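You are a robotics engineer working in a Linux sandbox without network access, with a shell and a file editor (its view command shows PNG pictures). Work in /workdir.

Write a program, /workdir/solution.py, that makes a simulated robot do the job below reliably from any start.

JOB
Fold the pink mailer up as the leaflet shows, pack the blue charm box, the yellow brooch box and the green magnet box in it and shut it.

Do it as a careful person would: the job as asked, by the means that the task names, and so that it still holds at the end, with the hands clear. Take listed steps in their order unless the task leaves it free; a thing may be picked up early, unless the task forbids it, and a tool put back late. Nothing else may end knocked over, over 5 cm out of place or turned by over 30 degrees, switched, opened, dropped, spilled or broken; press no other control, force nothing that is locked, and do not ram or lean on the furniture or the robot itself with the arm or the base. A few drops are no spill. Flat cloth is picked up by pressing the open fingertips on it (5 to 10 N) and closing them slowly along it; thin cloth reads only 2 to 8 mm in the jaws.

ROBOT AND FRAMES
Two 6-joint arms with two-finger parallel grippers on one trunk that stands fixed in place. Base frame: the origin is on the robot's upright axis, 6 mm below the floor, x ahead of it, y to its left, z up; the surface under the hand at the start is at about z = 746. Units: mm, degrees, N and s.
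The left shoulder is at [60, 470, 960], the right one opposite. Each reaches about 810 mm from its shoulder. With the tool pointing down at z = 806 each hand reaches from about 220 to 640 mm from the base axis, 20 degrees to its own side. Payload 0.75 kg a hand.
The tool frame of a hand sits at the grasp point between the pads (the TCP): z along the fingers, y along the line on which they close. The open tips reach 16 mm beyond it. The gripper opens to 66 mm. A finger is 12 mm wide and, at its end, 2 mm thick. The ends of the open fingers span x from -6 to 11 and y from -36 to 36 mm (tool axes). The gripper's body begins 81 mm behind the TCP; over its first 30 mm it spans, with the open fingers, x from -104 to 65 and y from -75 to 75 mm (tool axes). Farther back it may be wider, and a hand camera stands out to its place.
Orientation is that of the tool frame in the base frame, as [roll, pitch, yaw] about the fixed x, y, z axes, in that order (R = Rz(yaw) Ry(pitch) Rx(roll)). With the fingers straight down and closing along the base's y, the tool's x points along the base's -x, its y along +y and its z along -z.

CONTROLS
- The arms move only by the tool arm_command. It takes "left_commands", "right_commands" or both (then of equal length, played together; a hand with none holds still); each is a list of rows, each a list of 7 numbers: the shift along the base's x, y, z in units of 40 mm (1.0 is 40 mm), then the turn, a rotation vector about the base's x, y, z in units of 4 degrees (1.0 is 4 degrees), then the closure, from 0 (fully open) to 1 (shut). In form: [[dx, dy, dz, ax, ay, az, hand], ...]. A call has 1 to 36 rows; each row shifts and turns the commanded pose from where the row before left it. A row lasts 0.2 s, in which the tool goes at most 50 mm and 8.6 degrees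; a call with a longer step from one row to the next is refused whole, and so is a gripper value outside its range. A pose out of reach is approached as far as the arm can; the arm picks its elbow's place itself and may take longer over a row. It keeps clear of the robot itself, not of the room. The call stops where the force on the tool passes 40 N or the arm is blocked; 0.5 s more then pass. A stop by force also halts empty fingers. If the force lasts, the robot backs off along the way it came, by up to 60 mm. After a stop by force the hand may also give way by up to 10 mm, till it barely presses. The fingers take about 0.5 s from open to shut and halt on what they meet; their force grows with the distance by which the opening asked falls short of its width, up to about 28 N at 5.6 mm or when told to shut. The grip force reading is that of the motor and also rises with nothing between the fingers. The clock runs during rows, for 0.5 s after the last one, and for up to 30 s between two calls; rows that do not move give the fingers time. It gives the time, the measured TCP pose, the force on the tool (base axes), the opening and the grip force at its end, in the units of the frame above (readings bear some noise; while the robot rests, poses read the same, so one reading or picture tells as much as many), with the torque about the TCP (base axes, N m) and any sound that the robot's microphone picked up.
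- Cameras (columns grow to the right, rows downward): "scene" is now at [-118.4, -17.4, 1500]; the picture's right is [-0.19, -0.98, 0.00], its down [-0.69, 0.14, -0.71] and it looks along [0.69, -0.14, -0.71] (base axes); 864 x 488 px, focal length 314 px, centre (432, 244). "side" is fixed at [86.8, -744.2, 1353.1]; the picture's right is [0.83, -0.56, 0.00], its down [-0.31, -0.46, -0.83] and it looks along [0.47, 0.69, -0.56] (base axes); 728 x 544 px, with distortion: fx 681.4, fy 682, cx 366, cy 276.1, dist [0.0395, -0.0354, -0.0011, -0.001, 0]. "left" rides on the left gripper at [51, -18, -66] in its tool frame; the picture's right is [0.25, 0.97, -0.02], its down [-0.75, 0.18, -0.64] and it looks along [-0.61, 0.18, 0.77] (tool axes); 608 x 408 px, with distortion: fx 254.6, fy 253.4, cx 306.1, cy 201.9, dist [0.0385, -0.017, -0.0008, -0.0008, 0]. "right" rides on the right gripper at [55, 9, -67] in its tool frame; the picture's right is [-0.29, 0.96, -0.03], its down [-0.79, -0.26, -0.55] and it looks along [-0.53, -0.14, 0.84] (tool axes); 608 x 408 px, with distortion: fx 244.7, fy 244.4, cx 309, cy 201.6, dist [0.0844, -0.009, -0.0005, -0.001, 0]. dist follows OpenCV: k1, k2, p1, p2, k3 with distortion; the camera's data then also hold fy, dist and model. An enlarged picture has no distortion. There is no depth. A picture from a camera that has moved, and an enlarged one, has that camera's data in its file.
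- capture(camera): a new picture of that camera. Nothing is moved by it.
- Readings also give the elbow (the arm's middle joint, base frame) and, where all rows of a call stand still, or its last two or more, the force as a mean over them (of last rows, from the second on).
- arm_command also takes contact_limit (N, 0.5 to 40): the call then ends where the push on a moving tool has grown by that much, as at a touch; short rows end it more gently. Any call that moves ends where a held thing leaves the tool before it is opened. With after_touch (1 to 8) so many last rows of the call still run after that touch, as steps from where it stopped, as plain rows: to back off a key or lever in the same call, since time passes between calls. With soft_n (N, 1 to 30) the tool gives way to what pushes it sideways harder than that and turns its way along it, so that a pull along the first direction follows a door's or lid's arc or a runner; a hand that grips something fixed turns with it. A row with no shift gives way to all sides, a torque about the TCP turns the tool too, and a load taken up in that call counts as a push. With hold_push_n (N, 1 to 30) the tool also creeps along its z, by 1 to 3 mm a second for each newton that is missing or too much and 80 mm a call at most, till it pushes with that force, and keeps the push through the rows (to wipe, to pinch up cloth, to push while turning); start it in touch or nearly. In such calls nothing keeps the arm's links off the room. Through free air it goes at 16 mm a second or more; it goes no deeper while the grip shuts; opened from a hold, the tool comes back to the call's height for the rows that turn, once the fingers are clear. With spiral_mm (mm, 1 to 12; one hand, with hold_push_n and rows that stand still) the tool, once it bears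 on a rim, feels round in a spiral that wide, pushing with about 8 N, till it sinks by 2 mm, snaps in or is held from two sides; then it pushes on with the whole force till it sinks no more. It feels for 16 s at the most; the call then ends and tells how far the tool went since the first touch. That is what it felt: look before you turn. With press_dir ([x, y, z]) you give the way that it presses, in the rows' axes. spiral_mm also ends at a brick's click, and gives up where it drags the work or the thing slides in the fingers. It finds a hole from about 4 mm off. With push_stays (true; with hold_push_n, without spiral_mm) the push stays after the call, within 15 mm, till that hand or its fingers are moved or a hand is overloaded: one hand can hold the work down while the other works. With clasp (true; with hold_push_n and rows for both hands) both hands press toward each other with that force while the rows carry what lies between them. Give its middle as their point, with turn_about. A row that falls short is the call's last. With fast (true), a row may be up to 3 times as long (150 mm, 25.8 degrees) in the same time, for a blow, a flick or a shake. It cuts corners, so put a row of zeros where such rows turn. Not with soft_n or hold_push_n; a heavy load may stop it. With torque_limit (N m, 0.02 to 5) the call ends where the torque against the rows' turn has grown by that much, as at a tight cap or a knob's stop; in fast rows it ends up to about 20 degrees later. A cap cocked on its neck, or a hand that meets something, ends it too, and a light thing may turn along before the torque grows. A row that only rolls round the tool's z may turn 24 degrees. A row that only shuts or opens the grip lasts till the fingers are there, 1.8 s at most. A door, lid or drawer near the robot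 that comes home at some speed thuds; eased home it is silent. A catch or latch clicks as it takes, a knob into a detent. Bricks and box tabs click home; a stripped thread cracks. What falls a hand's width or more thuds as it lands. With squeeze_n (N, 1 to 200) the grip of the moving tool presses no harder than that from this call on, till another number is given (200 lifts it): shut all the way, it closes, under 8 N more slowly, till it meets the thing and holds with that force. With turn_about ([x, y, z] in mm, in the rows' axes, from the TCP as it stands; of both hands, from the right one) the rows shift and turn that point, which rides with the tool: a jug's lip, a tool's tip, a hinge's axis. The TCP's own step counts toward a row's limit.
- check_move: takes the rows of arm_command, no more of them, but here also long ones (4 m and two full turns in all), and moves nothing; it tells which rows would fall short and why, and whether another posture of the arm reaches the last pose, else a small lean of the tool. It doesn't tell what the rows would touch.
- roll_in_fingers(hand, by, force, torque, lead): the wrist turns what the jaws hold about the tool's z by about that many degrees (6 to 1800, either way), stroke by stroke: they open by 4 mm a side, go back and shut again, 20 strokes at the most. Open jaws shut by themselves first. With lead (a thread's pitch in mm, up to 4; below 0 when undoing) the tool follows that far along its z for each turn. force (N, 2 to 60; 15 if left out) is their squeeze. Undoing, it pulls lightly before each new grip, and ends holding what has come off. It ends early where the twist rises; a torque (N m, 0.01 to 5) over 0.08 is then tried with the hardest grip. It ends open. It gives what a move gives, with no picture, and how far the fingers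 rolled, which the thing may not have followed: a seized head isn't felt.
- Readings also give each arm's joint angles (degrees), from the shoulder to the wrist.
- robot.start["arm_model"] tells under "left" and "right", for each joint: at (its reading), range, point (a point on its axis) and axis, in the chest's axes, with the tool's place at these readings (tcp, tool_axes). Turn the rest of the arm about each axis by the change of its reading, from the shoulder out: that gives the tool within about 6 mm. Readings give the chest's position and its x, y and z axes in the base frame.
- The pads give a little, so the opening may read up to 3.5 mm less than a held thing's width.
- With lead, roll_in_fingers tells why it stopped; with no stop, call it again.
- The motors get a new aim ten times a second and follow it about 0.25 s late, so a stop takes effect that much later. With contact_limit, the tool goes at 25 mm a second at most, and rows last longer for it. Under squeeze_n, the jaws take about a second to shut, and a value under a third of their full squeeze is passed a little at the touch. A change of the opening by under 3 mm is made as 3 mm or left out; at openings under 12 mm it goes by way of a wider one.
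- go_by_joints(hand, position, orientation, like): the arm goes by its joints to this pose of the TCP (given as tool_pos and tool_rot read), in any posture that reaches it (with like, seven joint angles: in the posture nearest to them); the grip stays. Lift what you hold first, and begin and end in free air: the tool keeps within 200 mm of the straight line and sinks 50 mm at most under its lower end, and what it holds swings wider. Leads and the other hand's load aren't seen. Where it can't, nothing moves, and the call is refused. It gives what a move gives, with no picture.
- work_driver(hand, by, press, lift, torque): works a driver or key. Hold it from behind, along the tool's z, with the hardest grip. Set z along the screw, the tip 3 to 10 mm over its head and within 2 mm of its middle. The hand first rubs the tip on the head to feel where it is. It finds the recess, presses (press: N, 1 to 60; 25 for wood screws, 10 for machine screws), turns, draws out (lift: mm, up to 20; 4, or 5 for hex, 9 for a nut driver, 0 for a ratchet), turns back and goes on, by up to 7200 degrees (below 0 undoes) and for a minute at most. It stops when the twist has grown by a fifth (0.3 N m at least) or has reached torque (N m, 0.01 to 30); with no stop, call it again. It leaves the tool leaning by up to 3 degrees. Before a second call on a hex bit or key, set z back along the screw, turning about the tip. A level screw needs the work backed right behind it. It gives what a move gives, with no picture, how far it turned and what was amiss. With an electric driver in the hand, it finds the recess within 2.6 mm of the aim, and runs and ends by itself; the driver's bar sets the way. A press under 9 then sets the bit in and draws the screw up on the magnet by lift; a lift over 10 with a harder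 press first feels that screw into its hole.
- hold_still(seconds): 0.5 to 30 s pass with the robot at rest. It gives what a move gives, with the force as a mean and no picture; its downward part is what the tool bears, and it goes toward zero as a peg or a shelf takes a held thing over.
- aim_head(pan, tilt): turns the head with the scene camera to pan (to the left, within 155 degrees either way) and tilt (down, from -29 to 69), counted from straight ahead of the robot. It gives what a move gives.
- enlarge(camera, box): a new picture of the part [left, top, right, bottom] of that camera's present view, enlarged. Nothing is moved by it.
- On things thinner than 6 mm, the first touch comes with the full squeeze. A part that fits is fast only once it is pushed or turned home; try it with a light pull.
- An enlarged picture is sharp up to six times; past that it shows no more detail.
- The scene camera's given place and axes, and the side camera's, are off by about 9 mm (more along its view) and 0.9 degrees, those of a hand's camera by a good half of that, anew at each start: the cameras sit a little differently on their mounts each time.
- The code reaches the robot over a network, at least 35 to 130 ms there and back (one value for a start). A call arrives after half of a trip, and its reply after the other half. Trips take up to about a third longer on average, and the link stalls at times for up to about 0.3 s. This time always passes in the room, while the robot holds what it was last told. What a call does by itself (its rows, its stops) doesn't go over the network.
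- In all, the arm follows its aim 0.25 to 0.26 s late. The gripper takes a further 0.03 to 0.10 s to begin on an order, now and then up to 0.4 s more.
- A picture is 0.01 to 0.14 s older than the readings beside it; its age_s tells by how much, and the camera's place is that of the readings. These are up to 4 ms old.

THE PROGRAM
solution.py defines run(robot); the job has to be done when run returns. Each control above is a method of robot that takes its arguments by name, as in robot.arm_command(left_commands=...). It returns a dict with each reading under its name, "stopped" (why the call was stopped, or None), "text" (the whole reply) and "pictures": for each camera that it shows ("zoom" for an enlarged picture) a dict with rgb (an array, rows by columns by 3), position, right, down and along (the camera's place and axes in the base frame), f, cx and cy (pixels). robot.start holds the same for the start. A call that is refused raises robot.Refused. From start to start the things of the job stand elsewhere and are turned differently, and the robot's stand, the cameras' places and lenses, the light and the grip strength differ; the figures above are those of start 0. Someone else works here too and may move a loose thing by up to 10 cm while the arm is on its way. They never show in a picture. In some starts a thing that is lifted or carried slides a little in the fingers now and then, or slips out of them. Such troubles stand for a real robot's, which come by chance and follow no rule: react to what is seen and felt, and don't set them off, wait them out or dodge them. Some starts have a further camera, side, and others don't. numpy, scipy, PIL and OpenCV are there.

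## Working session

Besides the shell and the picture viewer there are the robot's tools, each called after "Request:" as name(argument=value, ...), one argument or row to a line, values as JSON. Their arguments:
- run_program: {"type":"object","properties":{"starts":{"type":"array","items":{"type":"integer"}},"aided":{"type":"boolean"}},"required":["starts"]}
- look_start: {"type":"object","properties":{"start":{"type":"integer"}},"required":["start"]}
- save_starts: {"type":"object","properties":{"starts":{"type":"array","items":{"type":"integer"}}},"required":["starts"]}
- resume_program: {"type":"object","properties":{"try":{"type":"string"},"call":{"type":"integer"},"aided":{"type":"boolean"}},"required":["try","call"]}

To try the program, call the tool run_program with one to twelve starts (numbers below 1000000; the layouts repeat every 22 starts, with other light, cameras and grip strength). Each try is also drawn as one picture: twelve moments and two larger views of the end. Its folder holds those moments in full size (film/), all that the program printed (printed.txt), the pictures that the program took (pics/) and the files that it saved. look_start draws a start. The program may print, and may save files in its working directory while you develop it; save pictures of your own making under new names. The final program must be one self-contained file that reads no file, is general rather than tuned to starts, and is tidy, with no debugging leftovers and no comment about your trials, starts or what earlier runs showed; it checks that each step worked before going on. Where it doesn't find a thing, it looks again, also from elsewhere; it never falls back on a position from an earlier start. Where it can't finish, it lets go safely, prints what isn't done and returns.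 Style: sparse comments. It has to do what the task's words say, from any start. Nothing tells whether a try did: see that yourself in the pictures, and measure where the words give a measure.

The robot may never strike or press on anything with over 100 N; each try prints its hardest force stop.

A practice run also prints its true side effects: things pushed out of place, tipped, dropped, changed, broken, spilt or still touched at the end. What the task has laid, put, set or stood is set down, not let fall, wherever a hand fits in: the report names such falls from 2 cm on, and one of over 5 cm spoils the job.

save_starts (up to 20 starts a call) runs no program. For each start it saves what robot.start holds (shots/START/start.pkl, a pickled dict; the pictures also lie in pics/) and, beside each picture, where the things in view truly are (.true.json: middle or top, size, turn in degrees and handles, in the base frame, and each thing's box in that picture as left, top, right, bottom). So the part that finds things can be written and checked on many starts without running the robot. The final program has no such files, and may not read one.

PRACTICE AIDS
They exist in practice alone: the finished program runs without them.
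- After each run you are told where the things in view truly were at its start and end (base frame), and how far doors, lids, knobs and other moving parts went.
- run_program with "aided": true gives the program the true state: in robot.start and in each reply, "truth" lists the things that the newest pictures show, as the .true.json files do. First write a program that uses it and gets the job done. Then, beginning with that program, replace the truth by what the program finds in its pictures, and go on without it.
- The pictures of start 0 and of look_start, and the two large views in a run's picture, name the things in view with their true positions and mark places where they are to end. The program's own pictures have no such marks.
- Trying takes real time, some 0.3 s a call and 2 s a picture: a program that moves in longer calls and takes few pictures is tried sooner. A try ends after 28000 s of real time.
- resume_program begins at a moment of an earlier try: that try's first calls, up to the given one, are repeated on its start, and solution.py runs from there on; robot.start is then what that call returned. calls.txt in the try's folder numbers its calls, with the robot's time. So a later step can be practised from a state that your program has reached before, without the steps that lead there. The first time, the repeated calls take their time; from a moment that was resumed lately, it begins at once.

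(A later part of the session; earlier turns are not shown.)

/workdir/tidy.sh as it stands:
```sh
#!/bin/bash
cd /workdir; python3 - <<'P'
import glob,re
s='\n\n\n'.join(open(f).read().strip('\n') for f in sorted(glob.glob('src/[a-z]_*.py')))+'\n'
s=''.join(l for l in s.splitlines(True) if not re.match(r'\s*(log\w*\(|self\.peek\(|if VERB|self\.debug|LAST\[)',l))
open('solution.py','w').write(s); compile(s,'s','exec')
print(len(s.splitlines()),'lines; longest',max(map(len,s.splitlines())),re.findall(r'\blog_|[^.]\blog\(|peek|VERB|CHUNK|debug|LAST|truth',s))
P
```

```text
truly, parts that move: pink mailer back wall turns from 90 (shut) to 0 (open) degrees: -0 at the start, -0.3 to 91.9 on the way, 90.9 at the end; pink mailer right outer wall turns from 90 (shut) to 0 (open) degrees: -0 at the start, -0.2 to 90.4 on the way, 89.6 at the end; pink mailer front wall turns from 90 (shut) to 0 (open) degrees: 0 at the start, 0 to 149.7 on the way, 89.4 at the end; pink mailer right back ear turns from 90 (shut) to 0 (open) degrees: 0 at the start, -76 to 155.7 on the way, 89.5 at the end; pink mailer right wall top turns from 90 (shut) to 0 (open) degrees: 0 at the start, -0.4 to 98.9 on the way, 94.7 at the end; pink mailer right front ear turns from 90 (shut) to 0 (open) degrees: -0 at the start, -33.2 to 151.3 on the way, 89.5 at the end; pink mailer right inner wall turns from 90 (shut) to 0 (open) degrees: 0 at the start, -0.1 to 111.2 on the way, 84.7 at the end; pink mailer left outer wall turns from 90 (shut) to 0 (open) degrees: -0 at the start, -11.8 to 90.4 on the way, 89.6 at the end
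Setback: the yellow brooch box has moved
The mailer is folded, packed and shut.

start 119: the program ran to its end; ended at 1560 s after 611 calls; force stops 0; side effects: none; picture: runs/116_start119/film.png
truly, at the start (base frame, mm): pink mailer middle [449.0, -196.0, 747.0], turned -124.0 degrees; blue charm box middle [423.0, 126.0, 759.0], turned -150.0 degrees; pink mailer inside top [453.0, -198.0, 749.0], turned -124.0 degrees; yellow brooch box middle [387.0, 268.0, 759.0], turned -67.0 degrees; green magnet box middle [423.0, 197.0, 759.0], turned 13.0 degrees; pink mailer front wall middle [377.0, -147.0, 747.0], turned to 0.0 degrees (shut 90.0, open 0.0); pink mailer right front ear middle [313.0, -243.0, 747.0], turned to -0.0 degrees (shut 90.0, open 0.0); pink mailer right outer wall middle [380.0, -300.0, 747.0], turned to -0.0 degrees (shut 90.0, open 0.0); pink mailer right wall top middle [360.0, -329.0, 747.0], turned to 0.0 degrees (shut 90.0, open 0.0); pink mailer right inner wall middle [341.0, -357.0, 747.0], turned to 0.0 degrees (shut 90.0, open 0.0); pink mailer back wall middle [523.0, -245.0, 747.0], turned to -0.0 degrees (shut 90.0, open 0.0); pink mailer right back ear middle [457.0, -340.0, 747.0], turned to 0.0 degrees (shut 90.0, open 0.0); pink mailer left front ear middle [441.0, -52.0, 747.0], turned to -0.0 degrees (shut 90.0, open 0.0); white order tray middle [409.0, 194.0, 752.0], turned -154.0 degrees; pink mailer left outer wall middle [519.0, -92.0, 747.0], turned to -0.0 degrees (shut 90.0, open 0.0); pink mailer left wall top middle [538.0, -63.0, 747.0], turned to 0.0 degrees (shut 90.0, open 0.0)
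truly, at the end (base frame, mm): pink mailer middle [403.0, -142.0, 747.0], turned 104.0 degrees; blue charm box middle [415.0, -195.0, 758.0], turned -165.0 degrees; pink mailer inside top [399.0, -143.0, 749.0], turned 104.0 degrees; yellow brooch box middle [402.0, -143.0, 758.0], turned -166.0 degrees; green magnet box middle [391.0, -92.0, 758.0], turned 14.0 degrees; pink mailer left wall top middle [426.0, -229.0, 811.0], turned to 79.9 degrees (shut 90.0, open 0.0); pink mailer left back ear middle [396.0, -237.0, 777.0], turned to 89.5 degrees (shut 90.0, open 0.0); pink mailer left outer wall middle [426.0, -233.0, 779.0], turned to 89.6 degrees (shut 90.0, open 0.0); pink mailer left lid wing middle [422.0, -222.0, 785.0], turned to 89.1 degrees (shut 90.0, open 0.0); pink mailer left inner wall middle [425.0, -226.0, 781.0], turned to 99.3 degrees (shut 90.0, open 0.0); pink mailer left front ear middle [456.0, -222.0, 778.0], turned to 89.5 degrees (shut 90.0, open 0.0); pink doll bodice middle [570.0, 391.0, 772.0], turned -89.0 degrees; round doll plinth middle [611.0, 508.0, 804.0], turned -89.0 degrees; apple doll arm middle [559.0, 314.0, 768.0], turned -89.0 degrees; pink mailer back wall middle [349.0, -156.0, 779.0], turned to 90.9 degrees (shut 90.0, open 0.0); pink mailer lid middle [403.0, -142.0, 808.0], turned to 91.4 degrees (shut 90.0, open 0.0)
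truly, parts that move: pink mailer front wall turns from 90 (shut) to 0 (open) degrees: 0 at the start, 0 to 148.3 on the way, 89.4 at the end; pink mailer right front ear turns from 90 (shut) to 0 (open) degrees: -0 at the start, -27.8 to 151.4 on the way, 89.5 at the end; pink mailer right outer wall turns from 90 (shut) to 0 (open) degrees: -0 at the start, -0 to 90.4 on the way, 89.6 at the end; pink mailer right wall top turns from 90 (shut) to 0 (open) degrees: 0 at the start, -0.1 to 98.9 on the way, 94.4 at the end; pink mailer right inner wall turns from 90 (shut) to 0 (open) degrees: 0 at the start, -0.1 to 111.2 on the way, 85 at the end; pink mailer back wall turns from 90 (shut) to 0 (open) degrees: -0 at the start, -0.4 to 91.8 on the way, 90.9 at the end; pink mailer right back ear turns from 90 (shut) to 0 (open) degrees: 0 at the start, -73.4 to 154.8 on the way, 89.5 at the end; pink mailer left front ear turns from 90 (shut) to 0 (open) degrees: -0 at the start, -27.8 to 152.2 on the way, 89.5 at the end
The mailer is folded, packed and shut.

start 120: the program ran to its end; ended at 1598 s after 631 calls; force stops 0; side effects: none; picture: runs/116_start120/film.png
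truly, at the start (base frame, mm): pink mailer middle [334.0, -254.0, 745.0], turned -146.0 degrees; blue charm box middle [521.0, -2.0, 756.0], turned 43.0 degrees; pink mailer inside top [336.0, -257.0, 746.0], turned -146.0 degrees; yellow brooch box middle [446.0, 15.0, 756.0], turned -136.0 degrees; green magnet box middle [348.0, 4.0, 756.0], turned -22.0 degrees; pink mailer lid middle [431.0, -398.0, 745.0], turned to -0.0 degrees (shut 90.0, open 0.0); pink mailer back wall middle [383.0, -327.0, 745.0], turned to -0.0 degrees (shut 90.0, open 0.0); pink mailer left lid wing middle [519.0, -340.0, 745.0], turned to 0.0 degrees (shut 90.0, open 0.0); pink mailer left back ear middle [478.0, -261.0, 745.0], turned to 0.0 degrees (shut 90.0, open 0.0); pink mailer tuck flap middle [478.0, -467.0, 745.0], turned to -0.0 degrees (shut 90.0, open 0.0); pink mailer right lid wing middle [344.0, -457.0, 745.0], turned to 0.0 degrees (shut 90.0, open 0.0); white order tray middle [438.0, 14.0, 749.0], turned -98.0 degrees; pink mailer right back ear middle [287.0, -390.0, 745.0], turned to 0.0 degrees (shut 90.0, open 0.0); pink mailer left outer wall middle [438.0, -184.0, 745.0], turned to -0.0 degrees (shut 90.0, open 0.0); pink mailer left front ear middle [381.0, -118.0, 745.0], turned to -0.0 degrees (shut 90.0, open 0.0); pink mailer left wall top middle [467.0, -164.0, 745.0], turned to 0.0 degrees (shut 90.0, open 0.0)
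truly, at the end (base frame, mm): pink mailer middle [453.0, -171.0, 745.0], turned 104.0 degrees; blue charm box middle [443.0, -176.0, 755.0], turned -166.0 degrees; pink mailer inside top [449.0, -172.0, 746.0], turned 104.0 degrees; yellow brooch box middle [434.0, -121.0, 755.0], turned 16.0 degrees; green magnet box middle [461.0, -223.0, 755.0], turned 14.0 degrees; pink mailer left wall top middle [475.0, -258.0, 808.0], turned to 80.0 degrees (shut 90.0, open 0.0); pink mailer left back ear middle [445.0, -266.0, 774.0], turned to 89.5 degrees (shut 90.0, open 0.0); pink mailer left outer wall middle [475.0, -261.0, 776.0], turned to 89.6 degrees (shut 90.0, open 0.0); pink mailer left lid wing middle [472.0, -251.0, 782.0], turned to 89.1 degrees (shut 90.0, open 0.0); pink mailer left inner wall middle [474.0, -255.0, 778.0], turned to 99.3 degrees (shut 90.0, open 0.0); pink mailer left front ear middle [505.0, -250.0, 775.0], turned to 89.5 degrees (shut 90.0, open 0.0); teal t-shirt middle [452.0, -745.0, 765.0], its own corners (two of the hem, then the upper outer ends) [[397.0, -756.0, 746.0], [457.0, -741.0, 745.0], [469.0, -813.0, 744.0], [436.0, -623.0, 745.0]], the middle of its top edge [504.0, -722.0, 745.0], 22% lying open; pink mailer back wall middle [399.0, -184.0, 776.0], turned to 90.9 degrees (shut 90.0, open 0.0); pink mailer lid middle [453.0, -171.0, 805.0], turned to 91.4 degrees (shut 90.0, open 0.0); pink mailer tuck flap middle [505.0, -158.0, 775.0], turned to 88.2 degrees (shut 90.0, open 0.0); pink mailer front wall middle [508.0, -157.0, 776.0], turned to 89.4 degrees (shut 90.0, open 0.0)
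truly, parts that move: pink mailer lid turns from 90 (shut) to 0 (open) degrees: -0 at the start, -80.9 to 91.5 on the way, 91.4 at the end; pink mailer back wall turns from 90 (shut) to 0 (open) degrees: -0 at the start, -0.3 to 91.9 on the way, 90.9 at the end; pink mailer left lid wing turns from 90 (shut) to 0 (open) degrees: 0 at the start, 0 to 147 on the way, 89.1 at the end; pink mailer left back ear turns from 90 (shut) to 0 (open) degrees: 0 at the start, -76.1 to 153.3 on the way, 89.5 at the end; pink mailer tuck flap turns from 90 (shut) to 0 (open) degrees: -0 at the start, -30.6 to 127.2 on the way, 88.2 at the end; pink mailer right lid wing turns from 90 (shut) to 0 (open) degrees: 0 at the start, -7.3 to 148.6 on the way, 89 at the end; pink mailer right back ear turns from 90 (shut) to 0 (open) degrees: 0 at the start, -76.1 to 155.1 on the way, 89.5 at the end; pink mailer left outer wall turns from 90 (shut) to 0 (open) degrees: -0 at the start, -13.3 to 90.3 on the way, 89.6 at the end
The mailer is folded, packed and shut.

start 121: the program ran to its end; ended at 1785 s after 707 calls; force stops 0; side effects: none; picture: runs/116_start121/film.png
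truly, at the start (base frame, mm): pink mailer middle [408.0, -236.0, 742.0], turned -84.0 degrees; blue charm box middle [378.0, 71.0, 753.0], turned 121.0 degrees; pink mailer inside top [412.0, -236.0, 743.0], turned -84.0 degrees; yellow brooch box middle [367.0, 228.0, 753.0], turned -158.0 degrees; green magnet box middle [357.0, 153.0, 753.0], turned -171.0 degrees; white order tray middle [373.0, 149.0, 746.0], turned 176.0 degrees; pink mailer left front ear middle [310.0, -131.0, 742.0], turned to -0.0 degrees (shut 90.0, open 0.0); pink mailer left inner wall middle [388.0, -43.0, 742.0], turned to 0.0 degrees (shut 90.0, open 0.0); apple doll arm middle [503.0, 243.0, 763.0], turned -84.0 degrees; pink mailer left outer wall middle [395.0, -112.0, 742.0], turned to -0.0 degrees (shut 90.0, open 0.0); pink mailer front wall middle [320.0, -245.0, 742.0], turned to 0.0 degrees (shut 90.0, open 0.0); pink mailer left wall top middle [391.0, -77.0, 742.0], turned to 0.0 degrees (shut 90.0, open 0.0); pink doll bodice middle [507.0, 325.0, 767.0], turned -84.0 degrees; red hat flower middle [588.0, 200.0, 759.0], turned -84.0 degrees; pink mailer left back ear middle [482.0, -113.0, 742.0], turned to 0.0 degrees (shut 90.0, open 0.0); yellow doll collar middle [586.0, 267.0, 757.0], turned -84.0 degrees
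truly, at the end (base frame, mm): pink mailer middle [404.0, -147.0, 742.0], turned 104.0 degrees; blue charm box middle [411.0, -201.0, 752.0], turned -173.0 degrees; pink mailer inside top [401.0, -148.0, 743.0], turned 104.0 degrees; yellow brooch box middle [395.0, -150.0, 752.0], turned 14.0 degrees; green magnet box middle [384.0, -99.0, 752.0], turned 20.0 degrees; pink mailer left wall top middle [426.0, -235.0, 806.0], turned to 80.6 degrees (shut 90.0, open 0.0); round doll plinth middle [540.0, 452.0, 800.0], turned -84.0 degrees; pink mailer left back ear middle [396.0, -242.0, 772.0], turned to 89.5 degrees (shut 90.0, open 0.0); pink mailer left outer wall middle [427.0, -238.0, 774.0], turned to 89.6 degrees (shut 90.0, open 0.0); pink mailer left lid wing middle [423.0, -228.0, 780.0], turned to 89.1 degrees (shut 90.0, open 0.0); pink doll bodice middle [507.0, 325.0, 767.0], turned -84.0 degrees; pink mailer left inner wall middle [425.0, -231.0, 775.0], turned to 98.6 degrees (shut 90.0, open 0.0); pink mailer left front ear middle [457.0, -227.0, 772.0], turned to 89.5 degrees (shut 90.0, open 0.0); white petticoat middle [553.0, 608.0, 757.0], turned -84.0 degrees; doll work board middle [575.0, 456.0, 751.0], turned -84.0 degrees; plain doll arm middle [565.0, 340.0, 760.0], turned -84.0 degrees
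truly, parts that move: pink mailer left front ear turns from 90 (shut) to 0 (open) degrees: -0 at the start, -24.2 to 151.1 on the way, 89.5 at the end; pink mailer left inner wall turns from 90 (shut) to 0 (open) degrees: 0 at the start, 0 to 100.2 on the way, 98.6 at the end; pink mailer left outer wall turns from 90 (shut) to 0 (open) degrees: -0 at the start, -9.9 to 90.3 on the way, 89.6 at the end; pink mailer front wall turns from 90 (shut) to 0 (open) degrees: 0 at the start, 0 to 146.8 on the way, 89.4 at the end; pink mailer left wall top turns from 90 (shut) to 0 (open) degrees: 0 at the start, -0.4 to 98.3 on the way, 80.6 at the end; pink mailer left back ear turns from 90 (shut) to 0 (open) degrees: 0 at the start, -75 to 153 on the way, 89.5 at the end; pink mailer right front ear turns from 90 (shut) to 0 (open) degrees: -0 at the start, -24.2 to 151.3 on the way, 89.5 at the end; pink mailer right inner wall turns from 90 (shut) to 0 (open) degrees: 0 at the start, -0.1 to 110.2 on the way, 84.7 at the end
The mailer is folded, packed and shut.

start 122: the program ran to its end; ended at 1480 s after 581 calls; force stops 0; side effects: none; picture: runs/116_start122/film.png
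truly, at the start (base frame, mm): pink mailer middle [328.0, -362.0, 738.0], turned -75.0 degrees; blue charm box middle [329.0, -16.0, 749.0], turned -96.0 degrees; pink mailer inside top [332.0, -361.0, 739.0], turned -75.0 degrees; yellow brooch box middle [483.0, -66.0, 749.0], turned 97.0 degrees; green magnet box middle [413.0, -34.0, 749.0], turned 94.0 degrees; white order tray middle [405.0, -45.0, 742.0], turned -102.0 degrees; pink mailer left inner wall middle [277.0, -174.0, 738.0], turned to 0.0 degrees (shut 90.0, open 0.0); pink mailer left wall top middle [286.0, -207.0, 738.0], turned to 0.0 degrees (shut 90.0, open 0.0); pink mailer left outer wall middle [295.0, -241.0, 738.0], turned to -0.0 degrees (shut 90.0, open 0.0); pink mailer left back ear middle [382.0, -228.0, 738.0], turned to 0.0 degrees (shut 90.0, open 0.0); pink mailer left front ear middle [214.0, -273.0, 738.0], turned to -0.0 degrees (shut 90.0, open 0.0); pink mailer back wall middle [413.0, -339.0, 738.0], turned to -0.0 degrees (shut 90.0, open 0.0); pink mailer left lid wing middle [469.0, -215.0, 738.0], turned to 0.0 degrees (shut 90.0, open 0.0); pink mailer right outer wall middle [360.0, -482.0, 738.0], turned to -0.0 degrees (shut 90.0, open 0.0); pink mailer right back ear middle [441.0, -450.0, 738.0], turned to 0.0 degrees (shut 90.0, open 0.0); pink mailer front wall middle [243.0, -385.0, 738.0], turned to 0.0 degrees (shut 90.0, open 0.0)
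truly, at the end (base frame, mm): pink mailer middle [410.0, -218.0, 738.0], turned 102.0 degrees; blue charm box middle [420.0, -270.0, 748.0], turned -166.0 degrees; pink mailer inside top [406.0, -219.0, 739.0], turned 102.0 degrees; yellow brooch box middle [407.0, -220.0, 748.0], turned 12.0 degrees; green magnet box middle [397.0, -169.0, 748.0], turned 11.0 degrees; pink mailer left wall top middle [430.0, -307.0, 801.0], turned to 80.4 degrees (shut 90.0, open 0.0); pink mailer left back ear middle [400.0, -313.0, 767.0], turned to 89.5 degrees (shut 90.0, open 0.0); pink mailer left outer wall middle [430.0, -310.0, 769.0], turned to 89.6 degrees (shut 90.0, open 0.0); pink mailer left lid wing middle [427.0, -299.0, 775.0], turned to 89.1 degrees (shut 90.0, open 0.0); pink mailer left inner wall middle [429.0, -303.0, 771.0], turned to 98.9 degrees (shut 90.0, open 0.0); pink mailer left front ear middle [461.0, -300.0, 768.0], turned to 89.5 degrees (shut 90.0, open 0.0); pink mailer lid middle [410.0, -219.0, 799.0], turned to 91.3 degrees (shut 90.0, open 0.0); pink mailer back wall middle [356.0, -230.0, 769.0], turned to 91.0 degrees (shut 90.0, open 0.0); pink mailer tuck flap middle [463.0, -207.0, 768.0], turned to 88.3 degrees (shut 90.0, open 0.0); pink mailer front wall middle [466.0, -206.0, 769.0], turned to 89.4 degrees (shut 90.0, open 0.0); pink mailer right wall top middle [391.0, -130.0, 800.0], turned to 94.6 degrees (shut 90.0, open 0.0)
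truly, parts that move: pink mailer left inner wall turns from 90 (shut) to 0 (open) degrees: 0 at the start, 0 to 100.1 on the way, 98.9 at the end; pink mailer left wall top turns from 90 (shut) to 0 (open) degrees: 0 at the start, -0.2 to 98.2 on the way, 80.4 at the end; pink mailer left outer wall turns from 90 (shut) to 0 (open) degrees: -0 at the start, -11.3 to 90.3 on the way, 89.6 at the end; pink mailer left back ear turns from 90 (shut) to 0 (open) degrees: 0 at the start, -43.2 to 152 on the way, 89.5 at the end; pink mailer left front ear turns from 90 (shut) to 0 (open) degrees: -0 at the start, -27.8 to 148.9 on the way, 89.5 at the end; pink mailer back wall turns from 90 (shut) to 0 (open) degrees: -0 at the start, -0.4 to 91.5 on the way, 91 at the end; pink mailer left lid wing turns from 90 (shut) to 0 (open) degrees: 0 at the start, 0 to 148.7 on the way, 89.1 at the end; pink mailer right outer wall turns from 90 (shut) to 0 (open) degrees: -0 at the start, -0.1 to 90.4 on the way, 89.6 at the end
The mailer is folded, packed and shut.

start 123: the program ran to its end; ended at 1538 s after 579 calls; force stops 0; side effects: none; picture: runs/116_start123/film.png
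truly, at the start (base frame, mm): pink mailer middle [353.0, -433.0, 751.0], turned -53.0 degrees; blue charm box middle [414.0, 86.0, 762.0], turned 133.0 degrees; pink mailer inside top [356.0, -430.0, 752.0], turned -53.0 degrees; yellow brooch box middle [371.0, 16.0, 762.0], turned 30.0 degrees; green magnet box middle [333.0, -46.0, 762.0], turned -44.0 degrees; white order tray middle [360.0, 26.0, 756.0], turned -29.0 degrees; pink mailer left outer wall middle [277.0, -333.0, 751.0], turned to -0.0 degrees (shut 90.0, open 0.0); pink mailer left front ear middle [214.0, -394.0, 751.0], turned to -0.0 degrees (shut 90.0, open 0.0); pink mailer left wall top middle [256.0, -305.0, 751.0], turned to 0.0 degrees (shut 90.0, open 0.0); pink mailer front wall middle [283.0, -486.0, 751.0], turned to 0.0 degrees (shut 90.0, open 0.0); pink mailer left back ear middle [353.0, -289.0, 751.0], turned to 0.0 degrees (shut 90.0, open 0.0); pink mailer left inner wall middle [236.0, -278.0, 751.0], turned to 0.0 degrees (shut 90.0, open 0.0); pink mailer back wall middle [423.0, -380.0, 751.0], turned to -0.0 degrees (shut 90.0, open 0.0); pink mailer left lid wing middle [429.0, -243.0, 751.0], turned to 0.0 degrees (shut 90.0, open 0.0); pink mailer right front ear middle [353.0, -577.0, 751.0], turned to -0.0 degrees (shut 90.0, open 0.0); pink mailer right outer wall middle [428.0, -533.0, 751.0], turned to -0.0 degrees (shut 90.0, open 0.0)
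truly, at the end (base frame, mm): pink mailer middle [441.0, -186.0, 751.0], turned 120.0 degrees; blue charm box middle [438.0, -187.0, 761.0], turned -149.0 degrees; pink mailer inside top [438.0, -189.0, 752.0], turned 120.0 degrees; yellow brooch box middle [415.0, -142.0, 761.0], turned 30.0 degrees; green magnet box middle [462.0, -231.0, 761.0], turned -151.0 degrees; pink mailer left wall top middle [487.0, -264.0, 814.0], turned to 81.2 degrees (shut 90.0, open 0.0); pink mailer left back ear middle [460.0, -280.0, 780.0], turned to 89.5 degrees (shut 90.0, open 0.0); pink mailer left lid wing middle [482.0, -258.0, 788.0], turned to 89.1 degrees (shut 90.0, open 0.0); pink mailer left outer wall middle [488.0, -267.0, 782.0], turned to 89.6 degrees (shut 90.0, open 0.0); pink mailer left inner wall middle [485.0, -261.0, 784.0], turned to 98.1 degrees (shut 90.0, open 0.0); pink mailer back wall middle [393.0, -215.0, 782.0], turned to 91.0 degrees (shut 90.0, open 0.0); pink mailer lid middle [441.0, -187.0, 811.0], turned to 91.4 degrees (shut 90.0, open 0.0); pink mailer left front ear middle [514.0, -248.0, 781.0], turned to 89.5 degrees (shut 90.0, open 0.0); mailer leaflet middle [704.0, -484.0, 882.0], turned -121.0 degrees; pink mailer right wall top middle [396.0, -109.0, 813.0], turned to 94.7 degrees (shut 90.0, open 0.0); pink mailer right back ear middle [369.0, -124.0, 780.0], turned to 89.5 degrees (shut 90.0, open 0.0)
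truly, parts that move: pink mailer left outer wall turns from 90 (shut) to 0 (open) degrees: -0 at the start, -9.5 to 90.3 on the way, 89.6 at the end; pink mailer left front ear turns from 90 (shut) to 0 (open) degrees: -0 at the start, -26.4 to 149.6 on the way, 89.5 at the end; pink mailer left wall top turns from 90 (shut) to 0 (open) degrees: 0 at the start, -0.4 to 98 on the way, 81.2 at the end; pink mailer front wall turns from 90 (shut) to 0 (open) degrees: 0 at the start, -0.1 to 147.5 on the way, 89.4 at the end; pink mailer left back ear turns from 90 (shut) to 0 (open) degrees: 0 at the start, -78.7 to 152.3 on the way, 89.5 at the end; pink mailer left inner wall turns from 90 (shut) to 0 (open) degrees: 0 at the start, 0 to 101.2 on the way, 98.1 at the end; pink mailer back wall turns from 90 (shut) to 0 (open) degrees: -0 at the start, -0.3 to 91.8 on the way, 91 at the end; pink mailer left lid wing turns from 90 (shut) to 0 (open) degrees: 0 at the start, 0 to 148.6 on the way, 89.1 at the end
Setback: the blue charm box has moved
The mailer is folded, packed and shut.

start 124: the program ran to its end; ended at 1531 s after 588 calls; force stops 0; side effects: none; picture: runs/116_start124/film.png
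truly, at the start (base frame, mm): pink mailer middle [378.0, -296.0, 742.0], turned -74.0 degrees; blue charm box middle [304.0, 39.0, 754.0], turned 95.0 degrees; pink mailer inside top [382.0, -295.0, 744.0], turned -74.0 degrees; yellow brooch box middle [471.0, -40.0, 754.0], turned -19.0 degrees; green magnet box middle [392.0, 29.0, 754.0], turned 7.0 degrees; white petticoat middle [600.0, 518.0, 757.0], turned -90.0 degrees; pink mailer front wall middle [294.0, -321.0, 742.0], turned to 0.0 degrees (shut 90.0, open 0.0); pink mailer right front ear middle [327.0, -431.0, 742.0], turned to -0.0 degrees (shut 90.0, open 0.0); pink mailer right outer wall middle [413.0, -416.0, 742.0], turned to -0.0 degrees (shut 90.0, open 0.0); pink mailer right wall top middle [422.0, -450.0, 742.0], turned to 0.0 degrees (shut 90.0, open 0.0); pink mailer back wall middle [463.0, -272.0, 742.0], turned to -0.0 degrees (shut 90.0, open 0.0); round doll plinth middle [569.0, 368.0, 799.0], turned -90.0 degrees; pink mailer right back ear middle [493.0, -383.0, 742.0], turned to 0.0 degrees (shut 90.0, open 0.0); pink mailer right inner wall middle [432.0, -483.0, 742.0], turned to 0.0 degrees (shut 90.0, open 0.0); pink mailer left front ear middle [263.0, -210.0, 742.0], turned to -0.0 degrees (shut 90.0, open 0.0); pink mailer left outer wall middle [343.0, -176.0, 742.0], turned to -0.0 degrees (shut 90.0, open 0.0)
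truly, at the end (base frame, mm): pink mailer middle [446.0, -212.0, 742.0], turned 108.0 degrees; blue charm box middle [456.0, -262.0, 753.0], turned 18.0 degrees; pink mailer inside top [442.0, -214.0, 744.0], turned 108.0 degrees; yellow brooch box middle [427.0, -164.0, 753.0], turned 14.0 degrees; green magnet box middle [441.0, -213.0, 753.0], turned 18.0 degrees; pink mailer left wall top middle [473.0, -298.0, 806.0], turned to 79.9 degrees (shut 90.0, open 0.0); pink mailer left back ear middle [444.0, -308.0, 772.0], turned to 89.5 degrees (shut 90.0, open 0.0); pink mailer left lid wing middle [470.0, -291.0, 780.0], turned to 89.1 degrees (shut 90.0, open 0.0); pink mailer left outer wall middle [474.0, -301.0, 774.0], turned to 89.6 degrees (shut 90.0, open 0.0); pink mailer left inner wall middle [472.0, -294.0, 775.0], turned to 99.4 degrees (shut 90.0, open 0.0); pink mailer left front ear middle [504.0, -288.0, 773.0], turned to 89.5 degrees (shut 90.0, open 0.0); round doll plinth middle [569.0, 368.0, 799.0], turned -90.0 degrees; pink mailer back wall middle [392.0, -230.0, 774.0], turned to 90.9 degrees (shut 90.0, open 0.0); pink mailer lid middle [445.0, -212.0, 803.0], turned to 91.4 degrees (shut 90.0, open 0.0); white petticoat middle [600.0, 518.0, 757.0], turned -90.0 degrees; pink doll bodice middle [523.0, 248.0, 766.0], turned -90.0 degrees
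truly, parts that move: pink mailer front wall turns from 90 (shut) to 0 (open) degrees: 0 at the start, 0 to 148.8 on the way, 89.4 at the end; pink mailer right front ear turns from 90 (shut) to 0 (open) degrees: -0 at the start, -29.2 to 151.7 on the way, 89.5 at the end; pink mailer right outer wall turns from 90 (shut) to 0 (open) degrees: -0 at the start, -0 to 90.4 on the way, 89.6 at the end; pink mailer right wall top turns from 90 (shut) to 0 (open) degrees: 0 at the start, -0.2 to 98.6 on the way, 94.8 at the end; pink mailer back wall turns from 90 (shut) to 0 (open) degrees: -0 at the start, -0.3 to 92.1 on the way, 90.9 at the end; pink mailer right back ear turns from 90 (shut) to 0 (open) degrees: 0 at the start, -78.4 to 155.7 on the way, 89.5 at the end; pink mailer right inner wall turns from 90 (shut) to 0 (open) degrees: 0 at the start, -0.1 to 111.3 on the way, 84.6 at the end; pink mailer left front ear turns from 90 (shut) to 0 (open) degrees: -0 at the start, -29.2 to 149.9 on the way, 89.5 at the end
The mailer is folded, packed and shut.

start 125: the program ran to its end; ended at 1582 s after 608 calls; force stops 0; side effects: none; picture: runs/116_start125/film.png
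truly, at the start (base frame, mm): pink mailer middle [469.0, -234.0, 747.0], turned -113.0 degrees; blue charm box middle [454.0, 153.0, 759.0], turned -159.0 degrees; pink mailer inside top [473.0, -235.0, 749.0], turned -113.0 degrees; yellow brooch box middle [463.0, 219.0, 759.0], turned -158.0 degrees; green magnet box middle [421.0, 80.0, 759.0], turned 20.0 degrees; pink mailer front wall middle [388.0, -200.0, 747.0], turned to 0.0 degrees (shut 90.0, open 0.0); pink mailer right front ear middle [345.0, -306.0, 747.0], turned to -0.0 degrees (shut 90.0, open 0.0); pink mailer left front ear middle [434.0, -94.0, 747.0], turned to -0.0 degrees (shut 90.0, open 0.0); pink mailer right outer wall middle [421.0, -349.0, 747.0], turned to -0.0 degrees (shut 90.0, open 0.0); white order tray middle [446.0, 155.0, 752.0], turned 173.0 degrees; pink mailer right wall top middle [407.0, -381.0, 747.0], turned to 0.0 degrees (shut 90.0, open 0.0); pink mailer left outer wall middle [518.0, -118.0, 747.0], turned to -0.0 degrees (shut 90.0, open 0.0); pink mailer back wall middle [550.0, -268.0, 747.0], turned to -0.0 degrees (shut 90.0, open 0.0); pink mailer right inner wall middle [394.0, -413.0, 747.0], turned to 0.0 degrees (shut 90.0, open 0.0); pink mailer left wall top middle [531.0, -86.0, 747.0], turned to 0.0 degrees (shut 90.0, open 0.0); pink mailer right back ear middle [504.0, -373.0, 747.0], turned to 0.0 degrees (shut 90.0, open 0.0)
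truly, at the end (base frame, mm): pink mailer middle [400.0, -159.0, 747.0], turned 103.0 degrees; blue charm box middle [389.0, -106.0, 757.0], turned -168.0 degrees; yellow brooch box middle [398.0, -159.0, 757.0], turned -167.0 degrees; green magnet box middle [408.0, -212.0, 757.0], turned -170.0 degrees; pink mailer left wall top middle [420.0, -247.0, 811.0], turned to 79.8 degrees (shut 90.0, open 0.0); pink mailer left back ear middle [390.0, -253.0, 777.0], turned to 89.5 degrees (shut 90.0, open 0.0); pink mailer left outer wall middle [421.0, -250.0, 779.0], turned to 89.6 degrees (shut 90.0, open 0.0); pink mailer left lid wing middle [418.0, -239.0, 785.0], turned to 89.1 degrees (shut 90.0, open 0.0); pink mailer left inner wall middle [420.0, -243.0, 781.0], turned to 99.4 degrees (shut 90.0, open 0.0); pink mailer left front ear middle [451.0, -239.0, 778.0], turned to 89.5 degrees (shut 90.0, open 0.0); pink mailer lid middle [400.0, -159.0, 808.0], turned to 91.4 degrees (shut 90.0, open 0.0); pink mailer back wall middle [346.0, -171.0, 779.0], turned to 90.9 degrees (shut 90.0, open 0.0); teal t-shirt middle [587.0, -682.0, 768.0], its own corners (two of the hem, then the upper outer ends) [[535.0, -699.0, 749.0], [592.0, -676.0, 748.0], [613.0, -746.0, 747.0], [555.0, -563.0, 747.0]], the middle of its top edge [636.0, -651.0, 748.0], 22% lying open; pink mailer tuck flap middle [453.0, -147.0, 778.0], turned to 88.2 degrees (shut 90.0, open 0.0); pink mailer front wall middle [456.0, -146.0, 779.0], turned to 89.4 degrees (shut 90.0, open 0.0); white order tray middle [448.0, 156.0, 752.0], turned 173.0 degrees
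truly, parts that move: pink mailer front wall turns from 90 (shut) to 0 (open) degrees: 0 at the start, 0 to 148.3 on the way, 89.4 at the end; pink mailer right front ear turns from 90 (shut) to 0 (open) degrees: -0 at the start, -27.8 to 151 on the way, 89.5 at the end; pink mailer left front ear turns from 90 (shut) to 0 (open) degrees: -0 at the start, -27.8 to 151.3 on the way, 89.5 at the end; pink mailer right outer wall turns from 90 (shut) to 0 (open) degrees: -0 at the start, -0.1 to 90.4 on the way, 89.6 at the end; pink mailer right wall top turns from 90 (shut) to 0 (open) degrees: 0 at the start, -0.3 to 98.7 on the way, 94.7 at the end; pink mailer left outer wall turns from 90 (shut) to 0 (open) degrees: -0 at the start, -11.4 to 90.4 on the way, 89.6 at the end; pink mailer back wall turns from 90 (shut) to 0 (open) degrees: -0 at the start, -0.6 to 91.9 on the way, 90.9 at the end; pink mailer right inner wall turns from 90 (shut) to 0 (open) degrees: 0 at the start, 0 to 111.2 on the way, 84.6 at the end
Setback: the yellow brooch box has moved
The mailer is folded, packed and shut.

start 126: the program ran to its end; ended at 1518 s after 574 calls; force stops 0; side effects: none; picture: runs/116_start126/film.png
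truly, at the start (base frame, mm): pink mailer middle [368.0, -335.0, 744.0], turned -84.0 degrees; blue charm box middle [423.0, -22.0, 756.0], turned -24.0 degrees; pink mailer inside top [372.0, -334.0, 745.0], turned -84.0 degrees; yellow brooch box middle [522.0, -44.0, 756.0], turned -103.0 degrees; green magnet box middle [360.0, 38.0, 756.0], turned 50.0 degrees; pink mailer front wall middle [281.0, -344.0, 744.0], turned to 0.0 degrees (shut 90.0, open 0.0); white order tray middle [437.0, -4.0, 749.0], turned -113.0 degrees; pink mailer left front ear middle [270.0, -230.0, 744.0], turned to -0.0 degrees (shut 90.0, open 0.0); pink mailer left outer wall middle [355.0, -210.0, 744.0], turned to -0.0 degrees (shut 90.0, open 0.0); pink mailer right front ear middle [294.0, -458.0, 744.0], turned to -0.0 degrees (shut 90.0, open 0.0); pink mailer left inner wall middle [347.0, -142.0, 744.0], turned to 0.0 degrees (shut 90.0, open 0.0); pink mailer back wall middle [456.0, -325.0, 744.0], turned to -0.0 degrees (shut 90.0, open 0.0); pink mailer right outer wall middle [382.0, -459.0, 744.0], turned to -0.0 degrees (shut 90.0, open 0.0); pink mailer left wall top middle [351.0, -176.0, 744.0], turned to 0.0 degrees (shut 90.0, open 0.0); pink mailer left back ear middle [442.0, -211.0, 744.0], turned to 0.0 degrees (shut 90.0, open 0.0); pink mailer right wall top middle [385.0, -494.0, 744.0], turned to 0.0 degrees (shut 90.0, open 0.0)
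truly, at the end (base frame, mm): pink mailer middle [454.0, -193.0, 744.0], turned 102.0 degrees; pink mailer inside top [450.0, -194.0, 745.0], turned 102.0 degrees; yellow brooch box middle [451.0, -194.0, 755.0], turned 12.0 degrees; green magnet box middle [442.0, -143.0, 755.0], turned 9.0 degrees; pink mailer left wall top middle [472.0, -282.0, 808.0], turned to 80.0 degrees (shut 90.0, open 0.0); pink mailer left back ear middle [442.0, -288.0, 774.0], turned to 89.5 degrees (shut 90.0, open 0.0); pink mailer left outer wall middle [473.0, -285.0, 776.0], turned to 89.6 degrees (shut 90.0, open 0.0); pink mailer left lid wing middle [470.0, -274.0, 781.0], turned to 89.1 degrees (shut 90.0, open 0.0); pink mailer left inner wall middle [472.0, -278.0, 777.0], turned to 99.3 degrees (shut 90.0, open 0.0); pink mailer left front ear middle [503.0, -275.0, 774.0], turned to 89.5 degrees (shut 90.0, open 0.0); pink mailer back wall middle [399.0, -205.0, 776.0], turned to 90.9 degrees (shut 90.0, open 0.0); pink mailer lid middle [453.0, -193.0, 805.0], turned to 91.4 degrees (shut 90.0, open 0.0); teal t-shirt middle [517.0, -769.0, 764.0], its own corners (two of the hem, then the upper outer ends) [[464.0, -785.0, 745.0], [522.0, -764.0, 744.0], [540.0, -835.0, 743.0], [491.0, -649.0, 744.0]], the middle of its top edge [567.0, -741.0, 744.0], 22% lying open; pink mailer tuck flap middle [507.0, -182.0, 774.0], turned to 88.2 degrees (shut 90.0, open 0.0); pink mailer front wall middle [510.0, -182.0, 775.0], turned to 89.4 degrees (shut 90.0, open 0.0); pink mailer right wall top middle [436.0, -105.0, 807.0], turned to 94.6 degrees (shut 90.0, open 0.0)
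truly, parts that move: pink mailer front wall turns from 90 (shut) to 0 (open) degrees: 0 at the start, 0 to 147.6 on the way, 89.4 at the end; pink mailer left front ear turns from 90 (shut) to 0 (open) degrees: -0 at the start, -26.9 to 150.7 on the way, 89.5 at the end; pink mailer left outer wall turns from 90 (shut) to 0 (open) degrees: -0 at the start, -11.5 to 90.3 on the way, 89.6 at the end; pink mailer right front ear turns from 90 (shut) to 0 (open) degrees: -0 at the start, -26.9 to 151.3 on the way, 89.5 at the end; pink mailer left inner wall turns from 90 (shut) to 0 (open) degrees: 0 at the start, 0 to 100.6 on the way, 99.3 at the end; pink mailer back wall turns from 90 (shut) to 0 (open) degrees: -0 at the start, -1.3 to 91.7 on the way, 90.9 at the end; pink mailer right outer wall turns from 90 (shut) to 0 (open) degrees: -0 at the start, -0.3 to 90.4 on the way, 89.6 at the end; pink mailer left wall top turns from 90 (shut) to 0 (open) degrees: 0 at the start, -0.4 to 97.7 on the way, 80 at the end
Setback: the green magnet box is not under the fingers
The mailer is folded, packed and shut.

start 127: the program ran to its end; ended at 1556 s after 616 calls; force stops 0; side effects: none; picture: runs/116_start127/film.png
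truly, at the start (base frame, mm): pink mailer middle [333.0, -138.0, 745.0], turned -79.0 degrees; blue charm box middle [324.0, 245.0, 757.0], turned -154.0 degrees; pink mailer inside top [337.0, -137.0, 746.0], turned -79.0 degrees; yellow brooch box middle [317.0, 311.0, 757.0], turned 34.0 degrees; green magnet box middle [346.0, 181.0, 757.0], turned -169.0 degrees; pink mailer left outer wall middle [308.0, -15.0, 745.0], turned to -0.0 degrees (shut 90.0, open 0.0); pink mailer left back ear middle [395.0, -8.0, 745.0], turned to 0.0 degrees (shut 90.0, open 0.0); pink mailer back wall middle [419.0, -120.0, 745.0], turned to -0.0 degrees (shut 90.0, open 0.0); pink mailer left wall top middle [301.0, 19.0, 745.0], turned to 0.0 degrees (shut 90.0, open 0.0); pink mailer left front ear middle [225.0, -43.0, 745.0], turned to -0.0 degrees (shut 90.0, open 0.0); pink mailer left inner wall middle [294.0, 52.0, 745.0], turned to 0.0 degrees (shut 90.0, open 0.0); pink mailer front wall middle [247.0, -155.0, 745.0], turned to 0.0 degrees (shut 90.0, open 0.0); white order tray middle [324.0, 245.0, 750.0], turned -172.0 degrees; pink mailer left lid wing middle [483.0, 0.0, 745.0], turned to 0.0 degrees (shut 90.0, open 0.0); pink mailer lid middle [504.0, -103.0, 745.0], turned to -0.0 degrees (shut 90.0, open 0.0); pink mailer right back ear middle [441.0, -233.0, 745.0], turned to 0.0 degrees (shut 90.0, open 0.0)
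truly, at the end (base frame, mm): pink mailer middle [405.0, -160.0, 745.0], turned 103.0 degrees; blue charm box middle [390.0, -112.0, 756.0], turned -167.0 degrees; pink mailer inside top [401.0, -161.0, 746.0], turned 103.0 degrees; yellow brooch box middle [405.0, -160.0, 756.0], turned 13.0 degrees; green magnet box middle [415.0, -210.0, 756.0], turned -167.0 degrees; pink doll bodice middle [463.0, 435.0, 768.0], turned -85.0 degrees; round doll plinth middle [499.0, 560.0, 803.0], turned -85.0 degrees; pink mailer left wall top middle [425.0, -247.0, 808.0], turned to 80.4 degrees (shut 90.0, open 0.0); apple doll arm middle [456.0, 354.0, 765.0], turned -85.0 degrees; plain doll arm middle [521.0, 448.0, 762.0], turned -85.0 degrees; pink mailer left back ear middle [395.0, -254.0, 774.0], turned to 89.5 degrees (shut 90.0, open 0.0); pink mailer left outer wall middle [426.0, -251.0, 776.0], turned to 89.6 degrees (shut 90.0, open 0.0); pink mailer left lid wing middle [422.0, -240.0, 782.0], turned to 89.1 degrees (shut 90.0, open 0.0); pink mailer left inner wall middle [424.0, -244.0, 778.0], turned to 98.9 degrees (shut 90.0, open 0.0); doll work board middle [534.0, 563.0, 753.0], turned -85.0 degrees; pink mailer left front ear middle [456.0, -240.0, 775.0], turned to 89.5 degrees (shut 90.0, open 0.0)
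truly, parts that move: pink mailer left outer wall turns from 90 (shut) to 0 (open) degrees: -0 at the start, -13.4 to 90.4 on the way, 89.6 at the end; pink mailer left back ear turns from 90 (shut) to 0 (open) degrees: 0 at the start, -73.3 to 151.4 on the way, 89.5 at the end; pink mailer back wall turns from 90 (shut) to 0 (open) degrees: -0 at the start, -0.4 to 92.4 on the way, 90.9 at the end; pink mailer left wall top turns from 90 (shut) to 0 (open) degrees: 0 at the start, -0.4 to 98.8 on the way, 80.4 at the end; pink mailer left front ear turns from 90 (shut) to 0 (open) degrees: -0 at the start, -26.8 to 150.1 on the way, 89.5 at the end; pink mailer left inner wall turns from 90 (shut) to 0 (open) degrees: 0 at the start, 0 to 106.2 on the way, 98.9 at the end; pink mailer front wall turns from 90 (shut) to 0 (open) degrees: 0 at the start, 0 to 147.6 on the way, 89.4 at the end; pink mailer left lid wing turns from 90 (shut) to 0 (open) degrees: 0 at the start, 0 to 148.6 on the way, 89.1 at the end
The mailer is folded, packed and shut.
```

View /workdir/runs/116_start126/film.png

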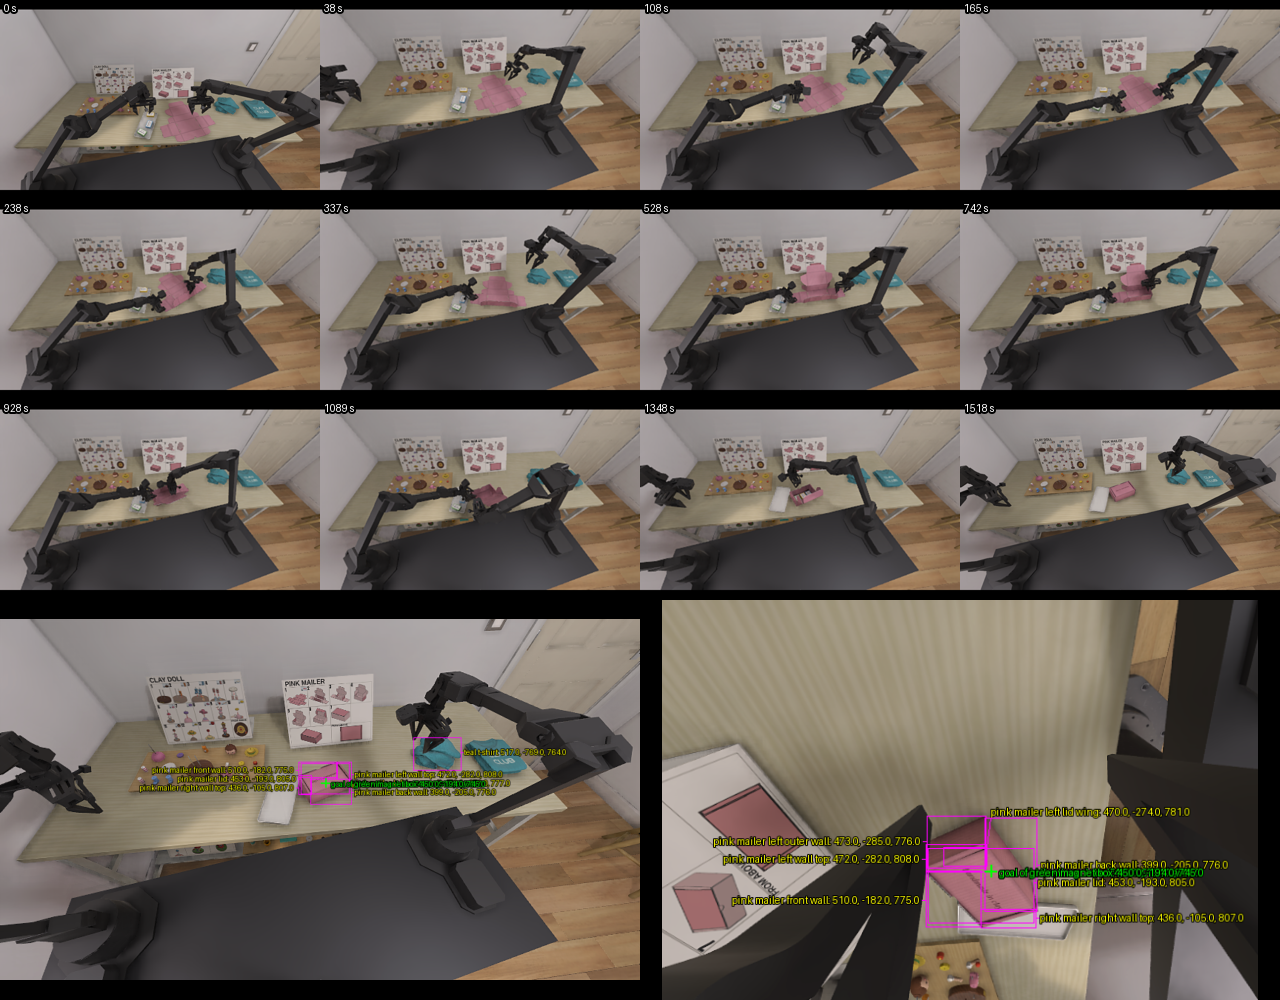

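```bash
cd /workdir; grep -n "boxes" runs/116_start126/log.txt | tail -4; grep -n -B6 -A6 "TROUBLE" runs/116_start116/log.txt | cut -c1-170 | head -40; ls runs/116_start126 | grep -v pkl
```

```text
106:   boxes [ 4 47  0 41] [ -24 -203   35   41] [-144 -116   62   41]
113:   boxes [ 4 47  0 41] [  2 -47  -3  41] [-145 -117   63   41]
119:   boxes [ 4 51 -2 41] [  1 -51  -2  41] [ 3  0  0 42]
123:   boxes [ 4 51 -2 41] [  1 -51  -2  41] [ 3  0  0 42]
24-  c125 288s/345 (399,-255) y-4 F=15 Lfe=2 Lbe=-5 Lo=-3 Lt=4 Ri=2
25-> raise the front wall
26-   plan r 40@112:318 40@112:320[2/20 rail(208,-209,70)] 40@112:27 40@112 38@66 50@44 36@73 36@100
27-   travel short [ 0 20 20] 59 60
28-   ! 128 ["right hand out of reach, approached as far as the arm can: row 4 (row 4: the arm would meet the robot's body; short by 4.0 mm an
29-   stop [7.9, -8.9, 21.5] [-2.6, -7.0, 4.8]
30:TROUBLE the right arm was held back by the robot's body
31-   travel short [25 25  0] 0 62
32-  c135 313s/375 (394,-249) y-4 F=15 Lfe=2 Lbe=-5 Lo=-3 Lt=4 Rbe=-2 Ri=2
33-> raise the front wall
34-  place front wall 8.03 [ 430. -240.    0.] -20.0
35-   drag 0.05 [-4.6, -9.0, 18.8] [-0.4 -0.3 -0.1] [   0. -126.    3.]
36-  c144 336s/399 (398,-246) y-7 F=16 Lfe=2 Lbe=-5 Lo=-3 Lt=4 Rbe=-2 Ri=3
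--
145-   boxes [  6 -50   3  42] [ 6 48 -2 42] [  41 -202   77   42]
146-  c549 1434s/1988 (445,-141) y-167 lid=-50 tuck=63 Lw=91 Rw=87
147-> hand the yellow brooch box over
148-   boxes [  5 -50   3  42] [ 6 48 -2 42] [  40 -202   77   42]
149-  c555 1447s/2006 (444,-140) y-167 lid=-50 tuck=63 Lw=90 Rw=87
150-> pack the yellow brooch box
151:TROUBLE the yellow brooch box has moved
152-   boxes [  5 -51   3  42] [ 6 48 -2 42] [  10 -208   76   42]
153-  c564 1462s/2024 (444,-140) y-167 lid=-50 tuck=62 Lw=90 Rw=87
154-> pack the yellow brooch box
155-> pack the yellow brooch box
156-   seen [-1.2  2.   0. ] [67.3 43.6 18.1] [65.9 42.7 17.7]
157-   felt 2.56
calls.txt
film
film.png
log.txt
m006.png
m007.png
m440.png
m461.png
m474.png
m495.png
pics
printed.txt
solution.py
watchdog.txt
```

```bash
cd /workdir && ./tidy.sh && cp solution.py final_v1.py && grep -n "open(\|pickle\|import " solution.py
```

```text
2116 lines; longest 120 []
5:import re
6:from collections import Counter, namedtuple
7:from contextlib import suppress
8:from copy import copy
10:import cv2
11:import numpy as np
12:from scipy.optimize import least_squares
13:from scipy.sparse.csgraph import dijkstra
14:from scipy.spatial import cKDTree
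15:from scipy.spatial.transform import Rotation
```

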